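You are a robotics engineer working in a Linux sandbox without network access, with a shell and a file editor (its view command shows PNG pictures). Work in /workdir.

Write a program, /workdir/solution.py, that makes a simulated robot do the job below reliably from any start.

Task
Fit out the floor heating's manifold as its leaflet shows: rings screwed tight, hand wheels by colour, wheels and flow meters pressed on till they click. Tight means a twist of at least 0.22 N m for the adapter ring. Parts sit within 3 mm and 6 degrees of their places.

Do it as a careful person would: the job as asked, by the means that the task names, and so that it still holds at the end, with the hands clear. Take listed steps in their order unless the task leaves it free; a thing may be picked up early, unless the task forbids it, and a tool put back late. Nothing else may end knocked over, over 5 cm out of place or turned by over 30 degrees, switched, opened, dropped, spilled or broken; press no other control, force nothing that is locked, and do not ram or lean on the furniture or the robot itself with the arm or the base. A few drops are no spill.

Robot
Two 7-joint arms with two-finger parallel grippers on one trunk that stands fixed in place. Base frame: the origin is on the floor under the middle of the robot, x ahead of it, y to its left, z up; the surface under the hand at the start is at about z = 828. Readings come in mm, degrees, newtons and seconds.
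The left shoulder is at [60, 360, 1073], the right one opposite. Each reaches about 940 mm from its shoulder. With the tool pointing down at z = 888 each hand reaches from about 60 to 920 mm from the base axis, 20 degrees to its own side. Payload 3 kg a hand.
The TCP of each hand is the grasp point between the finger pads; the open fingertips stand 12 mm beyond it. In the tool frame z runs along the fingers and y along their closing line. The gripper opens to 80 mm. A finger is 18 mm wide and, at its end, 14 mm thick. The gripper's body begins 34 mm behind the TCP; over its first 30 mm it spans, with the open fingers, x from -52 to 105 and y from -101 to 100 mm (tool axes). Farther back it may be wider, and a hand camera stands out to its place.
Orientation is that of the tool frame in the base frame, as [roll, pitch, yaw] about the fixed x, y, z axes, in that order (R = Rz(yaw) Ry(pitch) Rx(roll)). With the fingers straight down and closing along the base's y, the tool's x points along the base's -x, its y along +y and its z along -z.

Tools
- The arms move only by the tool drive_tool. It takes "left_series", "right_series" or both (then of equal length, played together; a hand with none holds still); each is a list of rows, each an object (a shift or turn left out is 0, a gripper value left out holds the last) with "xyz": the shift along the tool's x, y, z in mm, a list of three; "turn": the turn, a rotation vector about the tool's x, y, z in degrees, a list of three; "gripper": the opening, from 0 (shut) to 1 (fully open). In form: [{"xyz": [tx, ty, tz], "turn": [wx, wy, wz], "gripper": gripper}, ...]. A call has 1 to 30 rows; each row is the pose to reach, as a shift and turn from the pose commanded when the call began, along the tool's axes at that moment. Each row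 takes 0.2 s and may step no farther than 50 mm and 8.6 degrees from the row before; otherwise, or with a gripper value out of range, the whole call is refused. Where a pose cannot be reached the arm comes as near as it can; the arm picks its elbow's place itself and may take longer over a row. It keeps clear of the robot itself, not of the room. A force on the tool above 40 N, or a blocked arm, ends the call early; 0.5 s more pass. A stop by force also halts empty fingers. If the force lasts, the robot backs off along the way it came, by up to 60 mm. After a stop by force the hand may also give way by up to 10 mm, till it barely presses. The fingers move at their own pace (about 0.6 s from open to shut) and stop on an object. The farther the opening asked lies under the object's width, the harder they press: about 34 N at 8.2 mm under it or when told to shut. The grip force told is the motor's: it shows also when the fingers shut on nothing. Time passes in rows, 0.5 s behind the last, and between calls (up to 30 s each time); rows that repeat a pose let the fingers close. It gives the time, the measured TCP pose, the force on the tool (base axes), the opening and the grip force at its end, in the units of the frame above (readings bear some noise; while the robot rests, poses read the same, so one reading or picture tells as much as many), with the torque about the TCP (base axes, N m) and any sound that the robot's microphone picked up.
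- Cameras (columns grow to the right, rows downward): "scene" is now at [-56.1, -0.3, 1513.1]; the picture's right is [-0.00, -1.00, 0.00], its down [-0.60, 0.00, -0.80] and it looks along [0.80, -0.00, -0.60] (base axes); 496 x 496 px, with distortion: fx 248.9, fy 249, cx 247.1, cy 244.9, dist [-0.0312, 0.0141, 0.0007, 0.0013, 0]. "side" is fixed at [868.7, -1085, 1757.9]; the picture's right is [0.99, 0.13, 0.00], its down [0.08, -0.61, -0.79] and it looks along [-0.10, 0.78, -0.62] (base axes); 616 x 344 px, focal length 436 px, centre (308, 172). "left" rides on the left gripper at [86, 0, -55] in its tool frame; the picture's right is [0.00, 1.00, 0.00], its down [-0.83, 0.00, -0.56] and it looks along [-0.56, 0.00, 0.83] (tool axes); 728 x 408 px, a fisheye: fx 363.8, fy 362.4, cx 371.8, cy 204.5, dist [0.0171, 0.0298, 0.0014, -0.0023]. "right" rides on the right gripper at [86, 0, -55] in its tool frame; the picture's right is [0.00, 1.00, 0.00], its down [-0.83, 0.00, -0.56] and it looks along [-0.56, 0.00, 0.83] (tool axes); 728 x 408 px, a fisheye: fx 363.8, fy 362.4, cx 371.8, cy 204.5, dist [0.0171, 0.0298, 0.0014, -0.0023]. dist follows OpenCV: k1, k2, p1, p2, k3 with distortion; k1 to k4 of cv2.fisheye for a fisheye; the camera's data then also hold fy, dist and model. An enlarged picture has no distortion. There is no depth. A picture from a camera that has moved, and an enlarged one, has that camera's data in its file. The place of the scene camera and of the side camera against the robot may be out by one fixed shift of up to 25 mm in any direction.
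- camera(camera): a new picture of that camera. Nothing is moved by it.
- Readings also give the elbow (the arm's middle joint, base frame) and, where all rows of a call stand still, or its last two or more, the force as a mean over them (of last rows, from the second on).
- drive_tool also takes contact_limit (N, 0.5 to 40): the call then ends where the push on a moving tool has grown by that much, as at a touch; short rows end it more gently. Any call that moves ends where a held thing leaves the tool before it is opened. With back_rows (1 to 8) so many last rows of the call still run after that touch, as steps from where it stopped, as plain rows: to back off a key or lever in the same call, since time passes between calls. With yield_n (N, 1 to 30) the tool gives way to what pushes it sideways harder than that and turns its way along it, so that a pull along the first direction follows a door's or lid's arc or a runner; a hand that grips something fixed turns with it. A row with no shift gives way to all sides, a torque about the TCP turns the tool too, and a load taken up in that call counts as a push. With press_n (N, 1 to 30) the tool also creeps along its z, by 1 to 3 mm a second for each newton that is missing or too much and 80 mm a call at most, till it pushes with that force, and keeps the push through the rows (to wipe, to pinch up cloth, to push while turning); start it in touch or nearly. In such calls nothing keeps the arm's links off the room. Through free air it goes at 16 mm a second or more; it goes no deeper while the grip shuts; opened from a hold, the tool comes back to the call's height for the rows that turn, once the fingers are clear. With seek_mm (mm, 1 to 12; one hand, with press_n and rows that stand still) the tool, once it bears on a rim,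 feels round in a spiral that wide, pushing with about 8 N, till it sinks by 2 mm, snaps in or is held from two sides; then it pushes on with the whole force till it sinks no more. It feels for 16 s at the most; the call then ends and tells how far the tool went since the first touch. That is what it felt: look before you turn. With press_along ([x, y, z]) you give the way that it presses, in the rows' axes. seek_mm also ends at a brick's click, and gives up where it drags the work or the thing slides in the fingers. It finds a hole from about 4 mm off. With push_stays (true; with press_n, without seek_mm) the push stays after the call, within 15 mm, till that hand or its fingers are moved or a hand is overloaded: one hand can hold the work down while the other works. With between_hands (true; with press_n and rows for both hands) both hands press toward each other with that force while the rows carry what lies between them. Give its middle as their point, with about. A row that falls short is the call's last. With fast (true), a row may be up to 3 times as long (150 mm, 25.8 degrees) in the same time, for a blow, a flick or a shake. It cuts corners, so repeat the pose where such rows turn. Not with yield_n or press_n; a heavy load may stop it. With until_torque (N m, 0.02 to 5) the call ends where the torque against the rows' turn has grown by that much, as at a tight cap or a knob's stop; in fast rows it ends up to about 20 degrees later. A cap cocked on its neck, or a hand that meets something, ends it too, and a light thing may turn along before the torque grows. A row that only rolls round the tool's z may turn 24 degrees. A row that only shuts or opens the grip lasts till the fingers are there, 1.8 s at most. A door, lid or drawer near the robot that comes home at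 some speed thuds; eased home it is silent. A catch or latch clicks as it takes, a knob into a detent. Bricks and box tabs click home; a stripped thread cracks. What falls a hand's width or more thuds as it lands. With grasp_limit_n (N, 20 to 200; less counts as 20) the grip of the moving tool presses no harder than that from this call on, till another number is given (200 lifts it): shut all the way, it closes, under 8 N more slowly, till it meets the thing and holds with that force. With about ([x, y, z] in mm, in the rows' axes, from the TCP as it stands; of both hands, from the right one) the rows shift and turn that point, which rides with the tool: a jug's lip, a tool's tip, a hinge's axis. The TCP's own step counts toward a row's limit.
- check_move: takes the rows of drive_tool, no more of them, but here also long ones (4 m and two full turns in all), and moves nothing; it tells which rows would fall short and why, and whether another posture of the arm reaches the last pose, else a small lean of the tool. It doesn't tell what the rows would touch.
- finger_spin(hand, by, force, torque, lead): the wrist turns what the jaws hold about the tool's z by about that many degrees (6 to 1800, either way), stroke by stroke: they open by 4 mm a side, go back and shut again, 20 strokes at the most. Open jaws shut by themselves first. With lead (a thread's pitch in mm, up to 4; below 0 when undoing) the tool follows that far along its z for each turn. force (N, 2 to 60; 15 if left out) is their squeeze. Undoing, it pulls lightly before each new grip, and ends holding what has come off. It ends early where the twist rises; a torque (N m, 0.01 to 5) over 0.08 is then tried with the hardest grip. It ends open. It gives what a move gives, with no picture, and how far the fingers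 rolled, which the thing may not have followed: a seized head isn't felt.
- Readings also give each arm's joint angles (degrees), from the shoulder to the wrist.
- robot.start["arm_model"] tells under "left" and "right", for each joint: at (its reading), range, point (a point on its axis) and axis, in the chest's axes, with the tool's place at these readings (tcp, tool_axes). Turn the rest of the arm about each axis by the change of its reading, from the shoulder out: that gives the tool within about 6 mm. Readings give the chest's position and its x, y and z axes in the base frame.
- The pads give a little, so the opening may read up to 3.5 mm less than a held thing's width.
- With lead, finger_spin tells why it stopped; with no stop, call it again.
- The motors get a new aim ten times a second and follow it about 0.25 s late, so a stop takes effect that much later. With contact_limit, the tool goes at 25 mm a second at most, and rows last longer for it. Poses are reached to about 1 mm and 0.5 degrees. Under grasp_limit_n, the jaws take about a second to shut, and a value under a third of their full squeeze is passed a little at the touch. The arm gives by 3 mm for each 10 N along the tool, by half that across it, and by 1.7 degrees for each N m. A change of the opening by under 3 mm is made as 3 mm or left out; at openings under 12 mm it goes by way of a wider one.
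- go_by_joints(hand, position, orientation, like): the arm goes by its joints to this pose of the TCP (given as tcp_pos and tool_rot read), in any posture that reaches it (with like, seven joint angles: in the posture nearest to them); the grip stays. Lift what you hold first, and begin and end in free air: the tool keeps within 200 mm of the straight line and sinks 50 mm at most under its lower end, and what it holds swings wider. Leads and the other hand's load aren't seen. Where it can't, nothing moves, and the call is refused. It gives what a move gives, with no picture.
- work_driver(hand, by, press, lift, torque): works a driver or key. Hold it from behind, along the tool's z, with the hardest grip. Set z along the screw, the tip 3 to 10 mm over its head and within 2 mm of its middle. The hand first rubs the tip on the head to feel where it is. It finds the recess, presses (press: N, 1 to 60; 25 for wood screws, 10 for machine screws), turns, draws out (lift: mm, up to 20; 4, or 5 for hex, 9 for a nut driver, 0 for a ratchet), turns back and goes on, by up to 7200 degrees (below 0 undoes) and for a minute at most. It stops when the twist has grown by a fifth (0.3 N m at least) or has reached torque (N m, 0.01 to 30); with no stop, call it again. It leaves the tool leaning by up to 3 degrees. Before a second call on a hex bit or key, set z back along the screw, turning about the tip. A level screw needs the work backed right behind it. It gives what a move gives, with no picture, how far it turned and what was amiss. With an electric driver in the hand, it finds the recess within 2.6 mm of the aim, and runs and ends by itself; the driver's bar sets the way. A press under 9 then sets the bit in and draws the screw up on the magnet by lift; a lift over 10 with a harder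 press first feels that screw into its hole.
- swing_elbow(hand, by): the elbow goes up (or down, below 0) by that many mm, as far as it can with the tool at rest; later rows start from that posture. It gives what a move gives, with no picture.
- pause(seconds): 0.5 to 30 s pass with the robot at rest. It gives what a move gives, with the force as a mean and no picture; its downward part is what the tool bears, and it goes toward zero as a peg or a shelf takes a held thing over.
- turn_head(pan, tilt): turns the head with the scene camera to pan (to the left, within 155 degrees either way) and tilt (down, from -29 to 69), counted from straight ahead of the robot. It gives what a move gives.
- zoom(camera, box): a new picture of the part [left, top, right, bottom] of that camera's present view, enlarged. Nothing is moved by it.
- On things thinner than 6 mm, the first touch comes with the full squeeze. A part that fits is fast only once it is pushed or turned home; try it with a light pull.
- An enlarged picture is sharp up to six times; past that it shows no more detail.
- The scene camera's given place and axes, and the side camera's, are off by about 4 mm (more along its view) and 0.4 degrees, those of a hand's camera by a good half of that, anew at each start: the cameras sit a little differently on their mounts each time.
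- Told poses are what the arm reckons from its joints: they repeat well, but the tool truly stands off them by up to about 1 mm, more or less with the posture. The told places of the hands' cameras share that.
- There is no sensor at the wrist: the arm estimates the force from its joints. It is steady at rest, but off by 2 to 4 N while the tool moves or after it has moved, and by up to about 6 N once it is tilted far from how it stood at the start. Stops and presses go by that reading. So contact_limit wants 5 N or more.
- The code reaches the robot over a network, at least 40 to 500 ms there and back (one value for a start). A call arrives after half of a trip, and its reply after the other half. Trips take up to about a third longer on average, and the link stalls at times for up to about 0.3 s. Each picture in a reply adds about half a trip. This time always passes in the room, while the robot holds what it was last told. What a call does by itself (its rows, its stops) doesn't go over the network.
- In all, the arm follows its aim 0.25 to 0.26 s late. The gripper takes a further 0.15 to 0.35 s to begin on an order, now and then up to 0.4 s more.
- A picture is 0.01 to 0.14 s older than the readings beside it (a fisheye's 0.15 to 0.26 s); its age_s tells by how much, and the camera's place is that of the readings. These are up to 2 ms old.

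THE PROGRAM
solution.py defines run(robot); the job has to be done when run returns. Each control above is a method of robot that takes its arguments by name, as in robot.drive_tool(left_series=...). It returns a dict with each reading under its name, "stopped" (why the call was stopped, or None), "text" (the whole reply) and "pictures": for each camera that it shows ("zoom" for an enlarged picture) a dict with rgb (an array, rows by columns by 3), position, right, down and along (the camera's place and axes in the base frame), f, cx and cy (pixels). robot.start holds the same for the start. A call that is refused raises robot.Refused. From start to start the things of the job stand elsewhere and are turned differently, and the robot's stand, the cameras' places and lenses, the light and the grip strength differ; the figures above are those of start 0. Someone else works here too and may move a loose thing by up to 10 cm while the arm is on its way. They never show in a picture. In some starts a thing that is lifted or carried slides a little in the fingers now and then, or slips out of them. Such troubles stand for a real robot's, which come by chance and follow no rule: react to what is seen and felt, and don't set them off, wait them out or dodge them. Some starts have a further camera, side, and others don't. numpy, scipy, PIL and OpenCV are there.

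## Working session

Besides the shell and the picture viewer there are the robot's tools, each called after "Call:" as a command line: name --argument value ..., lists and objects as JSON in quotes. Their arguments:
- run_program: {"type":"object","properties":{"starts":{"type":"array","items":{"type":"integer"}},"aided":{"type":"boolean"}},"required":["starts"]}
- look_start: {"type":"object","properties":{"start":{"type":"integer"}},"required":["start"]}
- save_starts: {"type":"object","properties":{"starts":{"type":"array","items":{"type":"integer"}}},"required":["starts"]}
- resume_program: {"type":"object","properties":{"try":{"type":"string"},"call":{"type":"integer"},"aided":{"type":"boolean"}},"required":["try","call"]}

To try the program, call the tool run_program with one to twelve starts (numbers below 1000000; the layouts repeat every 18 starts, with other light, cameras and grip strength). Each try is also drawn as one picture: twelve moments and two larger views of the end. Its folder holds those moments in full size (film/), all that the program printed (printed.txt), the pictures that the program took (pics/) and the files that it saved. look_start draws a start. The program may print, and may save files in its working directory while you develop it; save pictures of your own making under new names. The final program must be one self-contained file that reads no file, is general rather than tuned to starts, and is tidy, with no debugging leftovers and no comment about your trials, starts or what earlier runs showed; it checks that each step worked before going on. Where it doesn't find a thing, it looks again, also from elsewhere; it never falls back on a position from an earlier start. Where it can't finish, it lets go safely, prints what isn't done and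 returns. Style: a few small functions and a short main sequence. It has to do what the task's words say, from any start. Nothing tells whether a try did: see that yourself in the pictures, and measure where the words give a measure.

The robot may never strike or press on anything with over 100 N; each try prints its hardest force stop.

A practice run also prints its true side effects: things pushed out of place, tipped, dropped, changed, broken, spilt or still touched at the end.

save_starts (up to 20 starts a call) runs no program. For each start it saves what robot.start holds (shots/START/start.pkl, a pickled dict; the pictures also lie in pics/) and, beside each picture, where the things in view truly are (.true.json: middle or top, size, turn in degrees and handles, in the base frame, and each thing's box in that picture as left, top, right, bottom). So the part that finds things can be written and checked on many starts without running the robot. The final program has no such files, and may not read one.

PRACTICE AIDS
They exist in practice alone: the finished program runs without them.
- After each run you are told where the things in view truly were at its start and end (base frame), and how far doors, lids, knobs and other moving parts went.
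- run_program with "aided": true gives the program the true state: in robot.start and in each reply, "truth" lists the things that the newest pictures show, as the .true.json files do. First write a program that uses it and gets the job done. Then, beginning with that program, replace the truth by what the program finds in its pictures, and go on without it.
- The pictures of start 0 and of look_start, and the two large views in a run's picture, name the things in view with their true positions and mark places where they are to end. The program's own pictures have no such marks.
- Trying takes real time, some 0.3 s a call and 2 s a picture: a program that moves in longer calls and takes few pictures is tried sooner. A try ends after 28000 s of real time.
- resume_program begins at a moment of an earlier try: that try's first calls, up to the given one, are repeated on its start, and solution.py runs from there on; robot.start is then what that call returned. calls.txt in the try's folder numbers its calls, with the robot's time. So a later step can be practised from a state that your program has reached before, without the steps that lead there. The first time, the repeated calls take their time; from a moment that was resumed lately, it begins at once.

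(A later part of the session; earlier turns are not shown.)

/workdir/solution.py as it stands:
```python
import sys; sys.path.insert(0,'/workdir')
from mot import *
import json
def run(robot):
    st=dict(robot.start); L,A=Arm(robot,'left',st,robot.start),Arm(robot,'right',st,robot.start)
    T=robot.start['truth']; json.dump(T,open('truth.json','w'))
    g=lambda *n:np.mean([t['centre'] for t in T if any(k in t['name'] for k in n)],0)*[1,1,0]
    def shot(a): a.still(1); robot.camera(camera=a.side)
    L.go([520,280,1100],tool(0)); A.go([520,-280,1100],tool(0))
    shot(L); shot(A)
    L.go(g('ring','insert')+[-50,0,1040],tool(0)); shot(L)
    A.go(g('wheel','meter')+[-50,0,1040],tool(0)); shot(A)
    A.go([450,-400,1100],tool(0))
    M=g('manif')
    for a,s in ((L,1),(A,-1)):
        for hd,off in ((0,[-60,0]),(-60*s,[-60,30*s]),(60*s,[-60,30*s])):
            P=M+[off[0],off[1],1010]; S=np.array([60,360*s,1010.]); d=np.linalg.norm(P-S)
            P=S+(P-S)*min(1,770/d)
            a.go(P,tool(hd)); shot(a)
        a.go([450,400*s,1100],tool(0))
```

```bash
cd /workdir && cat runs/010_start4/solution.py | head -50; tail -32 runs/010_start4/printed.txt | cut -c1-330; grep -n "finger_spin" runs/007_start4/solution.py; grep -n -i "seek\|sank\|felt" runs/00[5-9]*/printed.txt | cut -c1-600 | head -8
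```

```text
import sys; sys.path.insert(0,'/workdir')
from mot import *
def run(robot):
    L,A=arms(robot,4)
    L.go(L.p+[0,0,80])
    L.go([600,400,1050],tool(0))
    S=np.array([739.5,109.3,908])
    R=tool(30,25)
    A.go([700,-220,990],R,64)
    p=A.pick('yellow',[718,-220,852],[0,0,12],R,60)
    A.go(p+[0,0,150])
    A.go(S+[0,0,90],R)
    A.exact(S+[0,0,62],R); A.show('over')
    print(A.truth('yellow'),A.truth('manif'))
    A.go(S+[0,0,10],R,step=3,contact_limit=6); A.show('down')
    print(A.truth('yellow'))
    for k in range(14):
        r=A.shift([0,0,-1.5]); A.show('push')
        if r['stopped'] or A.get('force')[2]>28 or 'click' in r['text']: break
    print(A.truth('yellow'))
    A.snap(S+[0,0,30],45)
    A.grip(60); A.show('open')
    A.shift([0,0,40]); A.show('up')
    print(A.truth('yellow'))
    A.snap(S+[0,0,20],45)
grip: p=[718.2, -220.3, 864.0] r=[179.9, 25.5, -150.0] F=[0.3, 1.3, 2.6] M=[-0.15, 0.13, -0.03] w=41.0 g=31.9  
over: p=[738.8, 109.2, 969.9] r=[-179.9, 24.9, -150.2] F=[1.0, -0.4, 0.9] M=[0.16, 0.06, 0.05] w=41.0 g=31.6  
(array([740., 109., 959.]), -90.0, 0) (array([698.,  78., 868.]), -90.0, 0)
down: p=[738.9, 109.7, 939.3] r=[-179.9, 25.0, -150.2] F=[-0.1, 1.0, 2.5] M=[-0.12, 0.08, -0.1] w=41.0 g=32.2  force on the tool changed by as much as was asked 
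(array([740., 109., 928.]), -90.0, 0)
push: p=[739.0, 109.9, 939.1] r=[-179.9, 25.1, -150.2] F=[-0.2, 0.9, 5.1] M=[-0.1, 0.08, -0.11] w=41.0 g=31.8  
push: p=[739.1, 110.0, 939.1] r=[-179.9, 25.1, -150.2] F=[-0.6, 0.7, 6.2] M=[-0.1, 0.09, -0.1] w=41.0 g=32.0  
push: p=[739.1, 110.2, 939.1] r=[-179.9, 25.2, -150.2] F=[-1.1, 0.3, 7.7] M=[-0.11, 0.1, -0.1] w=41.0 g=32.0  
push: p=[739.2, 110.3, 939.0] r=[-179.9, 25.2, -150.2] F=[-1.8, -0.3, 10.4] M=[-0.14, 0.12, -0.11] w=41.0 g=32.4  
push: p=[739.1, 110.1, 939.0] r=[-180.0, 25.3, -150.2] F=[-1.7, 1.0, 11.4] M=[-0.12, 0.14, -0.11] w=41.0 g=32.0  
push: p=[739.2, 110.3, 938.9] r=[-179.9, 25.3, -150.2] F=[-2.9, -0.9, 14.2] M=[-0.19, 0.16, -0.11] w=41.0 g=31.5  
push: p=[738.7, 109.8, 937.8] r=[179.9, 25.3, -150.3] F=[-5.6, -2.1, 16.3] M=[-0.08, 0.26, -0.13] w=41.0 g=31.9  ['heard: snap']
push: p=[738.7, 109.8, 937.8] r=[-180.0, 25.3, -150.2] F=[-6.7, -3.3, 17.9] M=[-0.08, 0.26, -0.11] w=41.0 g=31.7  
push: p=[738.7, 109.8, 937.8] r=[-180.0, 25.4, -150.2] F=[-7.4, -4.1, 20.7] M=[-0.07, 0.28, -0.08] w=41.0 g=31.2  
push: p=[738.7, 109.8, 937.8] r=[-180.0, 25.4, -150.2] F=[-7.9, -4.4, 22.0] M=[-0.09, 0.32, -0.1] w=41.0 g=32.4  
push: p=[738.7, 109.8, 937.7] r=[180.0, 25.5, -150.2] F=[-8.5, -4.8, 24.8] M=[-0.09, 0.32, -0.1] w=41.0 g=32.2  
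push: p=[738.7, 109.8, 937.7] r=[-180.0, 25.6, -150.2] F=[-9.0, -5.1, 25.9] M=[-0.07, 0.29, -0.1] w=41.0 g=31.7  
push: p=[738.7, 109.8, 937.7] r=[179.9, 25.7, -150.2] F=[-10.0, -5.9, 28.4] M=[-0.05, 0.26, -0.11] w=41.0 g=32.1  
(array([740., 110., 927.]), -90.0, 0)
open: p=[738.6, 109.7, 937.6] r=[179.9, 25.9, -150.2] F=[0.3, 1.3, 2.4] M=[-0.08, 0.18, -0.09] w=60.0 g=0.0  
up: p=[740.1, 110.0, 958.3] r=[179.9, 24.7, -150.2] F=[0.3, 1.1, 1.3] M=[-0.08, 0.19, -0.14] w=60.0 g=0.0  
(array([740., 110., 927.]), -90.0, 0)
17:        r=show('spin',h.note(robot.finger_spin(hand=L,by=360,force=20,torque=0.3,lead=1.5)),L)
runs/005_start4/printed.txt:9:seek: t=21.5 p=[737.8, 109.1, 925.5] r=[-179.9, 0.8, -179.2] F=[1.5, -0.3, 1.9] M=[0.29, 0.11, -0.07] w=14.1 g=32.3 stop=stopped in row 2 (left hand): it sank and bears again, or is held from two sides; the commanded pose is now the measured one ['the left tool went since the first touch: [-2.3, 0.2, 0.1]', 'stopped in row 2 (left hand): it sank and bears again, or is held from two sides; the commanded pose is now the measured one']
```

```bash
cd /workdir && ls && cat src/1_base.py
```

```text
S.py
__pycache__
build.py
cstat.py
data
dev.py
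fix.pkl
kin.py
mont.py
mot.py
obs.pkl
pics
plane.py
res_insert.pkl
res_meter.pkl
res_ring.pkl
res_wheel.pkl
runs
sel.py
shots
solution.py
src
start0
t1.py
t10.py
t11.py
t12.py
t13.py
t14.py
t2.py
t3.py
t4.py
t5.py
t6.py
t7.py
t8.py
t9.py
tab.py
top.py
trays.pkl
viz.py
"""Fit out a floor heating manifold: valve inserts, adapter rings, hand wheels, flow meters.

Lengths are in mm, angles in degrees, places in the robot's base frame.
"""
import itertools
from dataclasses import dataclass, replace

import cv2
import numpy as np
from scipy.optimize import least_squares
from scipy.spatial.transform import Rotation

X, Y, UP = np.eye(3)
FLAT = np.array([1.0, 1.0, 0.0])
COUNTER = 828.0


class Trouble(Exception):
    """A step did not work out."""


def unit(v):
    return v / (np.linalg.norm(v, axis=-1, keepdims=True) + 1e-12)


def turn(axis, degrees):
    x, y, z = axis
    cross = np.array([[0, -z, y], [z, 0, -x], [-y, x, 0]])
    angle = np.radians(degrees)
    return np.eye(3) + np.sin(angle) * cross + (1 - np.cos(angle)) * cross @ cross


def rotation(vector):
    return Rotation.from_rotvec(vector, degrees=True).as_matrix()


def rotation_vector(matrix):
    return Rotation.from_matrix(matrix).as_rotvec(degrees=True)


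def swing(a, b):
    """The rotation vector of the shortest turn from direction a to direction b."""
    axis = np.cross(a, b)
    sine = np.linalg.norm(axis)
    return (axis / sine if sine > 1e-9 else X) * np.degrees(np.arctan2(sine, a @ b))


def bearing(v):
    return np.degrees(np.arctan2(v[1], v[0]))


def tool_axes(heading, lean=0.0):
    """Fingers down, tips leaning along the heading; the camera is on the side it comes from."""
    return turn(UP, heading) @ np.diag([-1.0, 1.0, -1.0]) @ turn(Y, -lean)


# ------------------------------------------------------------------------------- the things

@dataclass(frozen=True)
class Shape:
    """A round thing.

    Bands are (from, to, radius, radius, colour), lines drawn on it (height, radius), and the
    bore is (height, radius, colour). Tilts are those at which it can rest.
    """
    name: str
    colour: str
    bands: tuple
    lines: tuple = ()
    bore: tuple = (0, 0, None)
    tilts: tuple = (0,)

    @property
    def height(self):
        return self.bands[-1][1]

    @property
    def radius(self):
        return max(max(band[2:4]) for band in self.bands)

    @property
    def heart(self):
        """The height of the middle of its main colour."""
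        return np.mean([band[:2] for band in self.bands if band[4] == self.colour])

    def sag(self, tilt):
        """How far it reaches below its foot at a tilt."""
        sine, cosine = np.sin(np.radians(tilt)), np.cos(np.radians(tilt))
        return max(b[2 + end] * sine - b[end] * cosine for b in self.bands for end in (0, 1))

    def radius_at(self, h):
        heights = [v for band in self.bands for v in (band[0], band[1] - 1e-6)]
        return np.interp(h, heights, [r for band in self.bands for r in band[2:4]], -1, -1)


INSERT = Shape("valve insert", "steel",
               ((0, 20, 7.8, 7.8, None), (20, 23, 11.8, 11.8, "steel"), (23, 36, 7.7, 7.7, "steel"),
                (36, 41, 1.5, 1.5, "steel")), tilts=(0, 78.7, 107.5))
RING = Shape("adapter ring", "black", ((0, 16, 17.6, 17.6, "black"),), bore=(16, 8.5, None),
             tilts=(0, 90))
METER = Shape("flow meter", "red",
              ((0, 14, 6.5, 6.5, "brass"), (14, 29, 12.4, 12.4, "red"), (29, 63, 8, 8, None)),
              tilts=(0, 97.4))
WHEELS = {colour: Shape(colour + " hand wheel", colour,
                        ((0, 35, 21.4, 20, colour), (35, 40, 20, 18, colour)), tilts=(0, 92.3))
          for colour in ("red", "yellow", "green", "blue")}
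SPIGOT = Shape("spigot", None, ((0, 16, 12.5, 12.5, "brass"),), bore=(16, 8.25, "bore"))
SOCKET = Shape("socket", None, ((0, 16, 12.3, 12.3, "brass"),), ((16, 8.4),), (13.8, 6.95, "bore"))


@dataclass(eq=False)
class Part:
    """A round thing at a place: the middle of its lower end and the direction to its upper."""
    shape: Shape
    foot: np.ndarray
    axis: np.ndarray
    score: float = 0.0

    def at(self, height):
        return self.foot + height * self.axis

    @property
    def middle(self):
        return self.at(self.shape.height / 2)

    @property
    def tilt(self):
        return np.degrees(np.arccos(np.clip(self.axis[2], -1, 1)))

    def moved(self, matrix, shift):
        return replace(self, foot=matrix @ self.foot + shift, axis=matrix @ self.axis)


@dataclass(eq=False)
class Stand:
    """Something that stands on the counter: its middle there and its axes (x away, y left)."""
    origin: np.ndarray
    axes: np.ndarray
    score: float = 0.0

    def place(self, *local):
        return self.origin + self.axes @ np.array(local, float)

    def local(self, point):
        return (point - self.origin) @ self.axes

    def moved(self, matrix, shift):
        return replace(self, origin=matrix @ self.origin + shift, axes=matrix @ self.axes)


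@dataclass(eq=False)
class Tray(Stand):
    colour: str = ""
    HALF, FLOOR, RIM = np.array([99.0, 130.0]), 4.0, 12.5
    CUPS = {"green tray": [(48.3, y, 11.5, 18) for y in (96, 32, -32, -96)],
            "white tray": [(x, y, 10.3, 16) for x, y in
                           ((49.5, -45), (-20.4, -45), (19.6, -98), (-55.3, -98))]}

    def holds(self, point):
        return bool(np.all(abs(self.local(point)[:2]) < self.HALF))

    def cups(self):
        return [Part(Shape("cup", None, ((0, top, r, r, None),)), self.place(x, y, 0), UP)
                for x, y, r, top in self.CUPS[self.colour]]

    def corners(self, inset=0.0):
        x, y = self.HALF - inset
        return [self.place(a * x, b * y, self.RIM) for a, b in ((1, 1), (1, -1), (-1, -1), (-1, 1))]

    def marks(self, eye):
        corners, edges, spots = self.corners(), [], []
        for a, b in zip(corners, np.roll(corners, -1, 0)):
            out = np.cross(UP, unit(b - a))
            line = np.linspace(a, b, 40)[3:-3]
            if (eye - a) @ out > 0.35 * (eye - a) @ UP:
                line = line - 3.5 * out - (self.RIM - 2) * UP
            edges += [[*point, *unit(b - a)] for point in line]
            spots += [[*point + off * out, weight / 28] for point in line[2::5] for off, weight in
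                      ((-45, 0.3), (-12, 0.3), (-2.5, 0.4), (2.5, -0.6), (9, -0.4))]
        return Marks(np.array(edges), {self.colour: np.array(spots)})


@dataclass(eq=False)
class Manifold(Stand):
    """Stations count from left to right; `fitted` lists (shape, station) of what is on it."""
    fitted: tuple = ()
    ACROSS = (93.0, 31.0, -31.0, -93.0)
    BACK, FRONT = 42.0, -36.2

    def seat(self, shape, station):
        """A part as it sits when it is home."""
        x, z = {SPIGOT: (self.BACK, 64), INSERT: (self.BACK, 60), RING: (self.BACK, 72),
                SOCKET: (self.FRONT, 48), METER: (self.FRONT, 50)}.get(shape, (self.BACK, 79))
        return Part(shape, self.place(x, self.ACROSS[station], z), UP)

    def parts(self):
        own = itertools.product((SPIGOT, SOCKET), range(4))
        return [self.seat(shape, station) for shape, station in (*own, *self.fitted)]

    def marks(self, eye, screens=()):
        marks = marks_of(self.parts(), eye, screens)
        bars = np.array([[*self.place(x, sign * y, z), weight / 20]
                         for x, z in ((self.FRONT, 46), (self.BACK, 59)) for sign in (-1, 1)
                         for y, weight in ((62, 0.5), (114, 1), (142, -1), (165, -1))])
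        marks.spots["brass"] = np.vstack([marks.spots.get("brass", bars[:0]), bars])
        return marks
```

```bash
cd /workdir && cat src/2_vision.py src/3_find.py
```

```text
# ----------------------------------------------------------------------------------- seeing

COLOURS = {  # hue, its tolerance, range of saturation, range of brightness
    "red": (1, 11, 0.6, 2, 0.07, 2), "yellow": (52, 9, 0.58, 2, 0.25, 2),
    "green": (124, 22, 0.45, 2, 0.12, 2), "blue": (223, 25, 0.5, 2, 0.07, 2),
    "brass": (38, 15, 0.62, 2, 0.1, 2), "bore": (0, 999, -1, 2, -1, 0.1),
    "black": (0, 999, -1, 0.24, -1, 0.26), "steel": (0, 999, -1, 0.32, 0.2, 2),
    "wood": (24, 9, 0.38, 0.76, 0.1, 2),
    "green tray": (140, 30, 0.25, 2, -1, 2), "white tray": (0, 999, -1, 0.28, 0.3, 2)}


def blur(image, sigma):
    return cv2.GaussianBlur(image, (0, 0), sigma) if sigma else image


def above(value, limit, softness):
    return np.clip(0.5 + (value - limit) / softness, 0, 1)


class View:
    """A picture with its camera; `fix` is a shift and a turn of the camera along its own axes."""

    def __init__(self, picture, fix=np.zeros(6)):
        self.picture = picture
        self.rgb = np.asarray(picture["rgb"], np.float32) / 255
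        self.maps = {}
        self.mount(fix)

    def mount(self, fix):
        axes = np.array([self.picture[key] for key in ("right", "down", "along")], float)
        self.eye = np.asarray(self.picture["position"], float) + fix[:3] @ axes
        self.axes = rotation(fix[3:]) @ axes

    def pixels(self, points):
        picture = self.picture
        x, y, z = np.moveaxis((points - self.eye) @ self.axes.T, -1, 0)
        k = picture.get("dist") or [0] * 5
        if picture.get("model") == "fisheye":
            r = np.sqrt(x * x + y * y) + 1e-9
            t = np.arctan2(r, z)
            s = t * t
            gain = t * (1 + s * (k[0] + s * (k[1] + s * (k[2] + s * k[3])))) / r
        else:
            z = np.maximum(z, 1.0)
            s = np.minimum((x * x + y * y) / (z * z), 3)
            gain = (1 + s * (k[0] + s * (k[1] + s * k[4]))) / z
        return np.stack([picture["cx"] + picture["f"] * gain * x,
                         picture["cy"] + picture.get("fy", picture["f"]) * gain * y], -1)

    def shows(self, points, margin=3):
        uv = self.pixels(points)
        return np.all((uv > margin) & (uv < np.array(self.rgb.shape[1::-1]) - margin), -1)

    def map(self, name, sigma=0):
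        """How much each pixel has of a colour; for "edges", the doubled direction of edges."""
        if (name, sigma) not in self.maps:
            self.maps[name, sigma] = (blur(self.map(name), sigma) if sigma else
                                      self.edges() if name == "edges" else self.colour(name))
        return self.maps[name, sigma]

    def colour(self, name):
        hue, spread, pale, vivid, dark, bright = COLOURS[name]
        h, s, v = cv2.split(cv2.cvtColor(blur(self.rgb, 1.0), cv2.COLOR_RGB2HSV))
        s = s * v / (v + 0.02)
        return (above(spread, abs((h - hue + 180) % 360 - 180), 6) * above(s, pale, 0.14)
                * above(vivid, s, 0.14) * above(v, dark, 0.08) * above(bright, v, 0.08))

    def edges(self):
        smooth = blur(self.rgb, 0.9)
        gx, gy = (cv2.Sobel(smooth, -1, *order, scale=0.125) for order in ((1, 0), (0, 1)))
        xx, yy, xy = (gx * gx).sum(2), (gy * gy).sum(2), (gx * gy).sum(2)
        faint = 0.002 + 0.03 * blur(smooth.mean(2), 4)
        energy = np.sqrt((xx + yy + faint ** 2) * (blur(xx + yy, 2.5) + faint ** 2))
        return np.dstack([xx - yy, 2 * xy]) / energy[..., None]

    def sample(self, name, points, sigma=0):
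        """The map's values at a grid (rows, columns, 3) of points."""
        uv = self.pixels(points).astype(np.float32)
        return cv2.remap(self.map(name, sigma), uv, None, cv2.INTER_LINEAR)


@dataclass
class Marks:
    """What a thing should look like.

    Edges are rows of point and tangent; spots are, for each colour, rows of point and weight.
    """
    edges: np.ndarray
    spots: dict


def cross_axes(axis, towards):
    side = np.cross(axis, towards)
    side = unit(side if side @ side > 1e-6 else np.cross(axis, X + 0.1 * Y))
    return side, np.cross(side, axis)


def cast(part, starts, directions, steps, shrink=0.0):
    """At which height rays first enter a part, whether they do, and where."""
    points = starts[:, None] + steps[:, None] * directions[:, None] - part.foot
    h = points @ part.axis
    r = np.sqrt(np.maximum((points * points).sum(2) - h * h, 0))
    within = r < part.shape.radius_at(h) - shrink
    first = np.arange(len(h)), within.argmax(1)
    return h[first], within.any(1), points[first] + part.foot


def unhidden(points, eye, parts, reach=60):
    """Which points no part hides from the eye."""
    rays, free = unit(eye - points), np.ones(len(points), bool)
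    for part in parts:
        near = free & (np.linalg.norm(np.cross(rays, part.middle - points), axis=1)
                       < np.hypot(part.shape.height / 2, part.shape.radius))
        free[near] = ~cast(part, points[near], rays[near], np.arange(0.8, reach, 1.5), 0.15)[1]
    return free


def outline(part, eye):
    """Points and tangents of those edges of a part that can be seen from the eye."""
    shape, points, tangents = part.shape, [], []
    side, front = cross_axes(part.axis, eye - part.middle)
    circles = {(band[end], band[2 + end]) for band in shape.bands for end in (0, 1)}
    for h, r in [shape.bore[:2], *circles, *shape.lines]:
        angles = np.linspace(0, 2 * np.pi, int(2.6 * r), endpoint=False)[:, None]
        points += [part.at(h) + r * (np.cos(angles) * front + np.sin(angles) * side)]
        tangents += [np.cos(angles) * side - np.sin(angles) * front]
    for (low, high, r0, r1, _), sign in itertools.product(shape.bands, (-1, 1)):
        cosine = min(r0 / max((eye - part.middle) @ front, 1e-6), 1)
        out = cosine * front + sign * np.sqrt(1 - cosine ** 2) * side
        a, b = part.at(low) + r0 * out, part.at(high) + r1 * out
        count = int(np.linalg.norm(np.cross(unit(a - eye), b - a)) / 2.2)
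        points += [a + (np.arange(count)[:, None] + 0.5) / max(count, 1) * (b - a)]
        tangents += [np.tile(unit(b - a), (count, 1))]
    bore, points, tangents = len(points[0]), np.vstack(points), np.vstack(tangents)
    seen = unhidden(points, eye, [part])
    seen[:bore] = (eye - part.at(shape.height)) @ part.axis > 0
    return np.column_stack([points, tangents])[seen]


def colour_spots(part, eye):
    """Points that should show a colour (weight > 0) or should not show the main one (< 0)."""
    shape, gaze = part.shape, unit(part.middle - eye)
    side, along = cross_axes(gaze, part.axis)
    step, reach = max(shape.radius / 5, 2), np.hypot(shape.height / 2, shape.radius)
    u, v = np.meshgrid(*(np.arange(-(size // step) - 3, size // step + 4) * step
                         for size in (shape.radius, reach)))
    plane = part.middle + u.reshape(-1, 1) * side + v.reshape(-1, 1) * along
    h, hit, points = cast(part, plane, unit(plane - eye), np.arange(-reach, reach, 1.2))
    colours = np.array([band[4] for band in shape.bands], object)[
        np.searchsorted([band[1] for band in shape.bands[:-1]], h)]
    rays, mouth = plane - eye, part.at(shape.bore[0]) - eye
    off = rays * (mouth @ part.axis / (rays @ part.axis + 1e-9))[:, None] - mouth
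    if mouth @ part.axis < 0:
        colours[np.linalg.norm(off, axis=1) < shape.bore[1]] = shape.bore[2]
    points, spots = np.where(hit[:, None], points, plane), {}
    for colour in set(colours[hit]) - {None}:
        own = hit & (colours == colour)
        weights = own / np.sqrt(own.sum() * np.sum(hit & colours.astype(bool)))
        if colour == shape.colour:
            grown = cv2.dilate(own.reshape(u.shape).astype(np.uint8), np.ones((5, 5)))
            halo = (grown.ravel() > 0) & ~hit
            weights = weights - halo / max(halo.sum(), 1)
        spots[colour] = np.column_stack([points, weights])[weights != 0]
    return spots


def marks_of(parts, eye, screens=()):
    """The marks of some parts, without those that they or the screens hide from each other."""
    edges, spots = [], {}
    for part in parts:
        others = [other for other in (*parts, *screens) if other is not part]
        rows = outline(part, eye)
        edges.append(rows[unhidden(rows[:, :3], eye, others, 90)])
        for colour, rows in colour_spots(part, eye).items():
            spots.setdefault(colour, []).append(rows[unhidden(rows[:, :3], eye, others, 90)])
    spots = {colour: np.vstack(rows) for colour, rows in spots.items()}
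    total = sum(np.maximum(rows[:, 3], 0).sum() for rows in spots.values())
    return Marks(np.vstack(edges), {colour: rows * [1, 1, 1, 1 / max(total, 0.3)]
                                    for colour, rows in spots.items() if len(rows)})


def colour_likeness(view, spots, matrices, shifts, sigma):
    return sum(view.sample(colour, rows[:, :3] @ matrices + shifts[:, None], sigma) @ rows[:, 3]
               for colour, rows in spots.items())


def likeness(view, marks, matrices, shifts, sigma=0, colour_share=1.0):
    """How well the picture agrees with the marks, for each of many small moves of them."""
    shown = view.shows(marks.edges[:, :3])
    if shown.sum() < 12:
        return np.zeros(len(shifts))
    points, tangents = np.hsplit(marks.edges[shown], 2)
    dx, dy = unit(view.pixels(points + 0.1 * tangents) - view.pixels(points)).T
    wanted = np.column_stack([dy * dy - dx * dx, -2 * dx * dy]) / len(shown)
    matrices = matrices.transpose(0, 2, 1)
    edges = view.sample("edges", points @ matrices + shifts[:, None], sigma)
    colours = colour_likeness(view, marks.spots, matrices, shifts, sigma)
    return np.einsum("ijk,jk->i", edges, wanted) + colour_share * colours


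def fit(view, marks, pivot, slides, turns=(), finest=0.15, stiffness=0.0):
    """Search, coarse to fine, the move of the marks that suits the picture best.

    Slides are vectors as long as the search is wide; turns likewise are rotation vectors about
    the pivot. Returns the move as matrix and shift, and its score.
    """
    slides, turns = np.reshape(slides, (-1, 3)), np.reshape(turns, (-1, 3))
    count, widest = len(slides) + len(turns), np.linalg.norm(slides, axis=1).max()
    half = 3 if count < 4 else 2
    grid = np.array(list(itertools.product(range(-half, half + 1), repeat=count))) / half
    scale = view.picture["f"] / np.linalg.norm(pivot - view.eye)
    best, span = np.zeros(count), 1.0
    while True:
        tries, step = best + span * grid, span * widest / half
        matrices = rotation(tries[:, len(slides):] @ turns)
        shifts = pivot - matrices @ pivot + tries[:, :len(slides)] @ slides
        sigma = min((0, 1, 2, 4, 8), key=lambda s: abs(s - 0.4 * step * scale))
        scores = likeness(view, marks, matrices, shifts, sigma, min(step / 1.5, 1))
        k = np.argmax(scores - stiffness * (tries ** 2).sum(1))
        if step < finest:
            return matrices[k], shifts[k], likeness(view, marks, matrices[[k]], shifts[[k]])[0]
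        best, span = tries[k], span * (0.4 if half == 3 else 0.5)


def fit_part(view, part, slides, turns=(), screens=(), **options):
    marks = marks_of([part], view.eye, screens)
    matrix, shift, score = fit(view, marks, part.middle, slides, turns, **options)
    return replace(part.moved(matrix, shift), score=score)


def scan(view, marks, pivot, reach, step, yaws=(0,), most=1):
    """The level moves, within reach, at which the colours of the marks suit best."""
    gx, gy = np.meshgrid(*(np.arange(-size, size + 1, step) for size in reach))
    offsets = gx.reshape(-1, 1) * X + gy.reshape(-1, 1) * Y
    every = {colour: 1 + len(rows) // 140 for colour, rows in marks.spots.items()}
    spots = {colour: rows[::every[colour]] * [1, 1, 1, every[colour]]
             for colour, rows in marks.spots.items()}
    sigma = 2 if step * view.picture["f"] > 4 * np.linalg.norm(pivot - view.eye) else 1
    matrices = [turn(UP, yaw) for yaw in yaws]
    scores = np.array([colour_likeness(view, spots, m.T, offsets + pivot - m @ pivot, sigma)
                       for m in matrices])
    best = scores.max(0).reshape(gx.shape).astype(np.float32)
    peaks = np.flatnonzero((best == cv2.dilate(best, np.ones((7, 7)))) & (best > 0.15))
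    moves = []
    for k in peaks[np.argsort(-best.ravel()[peaks])][:most]:
        matrix = matrices[scores[:, k].argmax()]
        moves.append((matrix, offsets[k] + pivot - matrix @ pivot))
    return moves


def refit_stand(view, stand, span=6.0, **options):
    marks = stand.marks(view.eye, **options)
    matrix, shift, score = fit(view, marks, stand.origin, [span * X, span * Y], [span * UP / 2.4])
    return replace(stand.moved(matrix, shift), score=score)


def find_stand(view, guess, reach):
    """Look for the manifold or a tray within reach of a guess."""
    moves = scan(view, guess.marks(view.eye), guess.origin, reach, 6, np.arange(-24, 25, 4), 3)
    found = [refit_stand(view, guess.moved(*move), 9) for move in moves]
    return refit_stand(view, max(found, key=lambda stand: stand.score), 3) if found else guess


def resting(shape, view, point, tilt, heading, floor_at):
    """The part at rest whose heart is seen where the point is."""
    axis = turn(UP, heading) @ turn(Y, tilt) @ UP
    heart = point
    for _ in range(2):
        z = floor_at(heart) + shape.sag(tilt) + shape.heart * axis[2]
        heart = view.eye + (point - view.eye) * (z - view.eye[2]) / (point - view.eye)[2]
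    return Part(shape, heart - shape.heart * axis, axis)


def refit_part(view, part, span=4.0, screens=(), finest=0.15):
    turns = [] if abs(part.axis[2]) > 0.9 else [2.5 * span * UP]
    return fit_part(view, part, [span * X, span * Y], turns, screens, finest=finest)


def recognise(view, shape, point, floor_at, screens):
    """The way of resting in which a part at this point of the picture suits it best."""
    best = None
    for tilt in shape.tilts:
        guesses = [resting(shape, view, point, tilt, heading, floor_at)
                   for heading in (range(0, 360, 24) if tilt % 180 else (0,))]
        rough = [fit_part(view, guess, [6 * X, 6 * Y], screens=screens, finest=3)
                 for guess in guesses]
        for guess in sorted(rough, key=lambda part: -part.score)[:2]:
            part = refit_part(view, refit_part(view, guess, 6, screens, 1), 2, screens)
            if best is None or part.score > best.score:
                best = part
        if best.score > SURE[shape.colour]:
            break
    return best


def find_parts(view, shape, centre, reach, floor_at, screens=(), most=6):
    """Parts of a shape within reach of a centre, the likeliest first."""
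    guess = Part(shape, centre * FLAT + floor_at(centre) * UP, UP)
    found = []
    for _, shift in scan(view, marks_of([guess], view.eye), guess.foot, reach, 4, most=most):
        found.append(recognise(view, shape, guess.at(shape.heart) + shift, floor_at, screens))
    return sorted(found, key=lambda part: -part.score)


SURE = {c: 9 for c in COLOURS}
```

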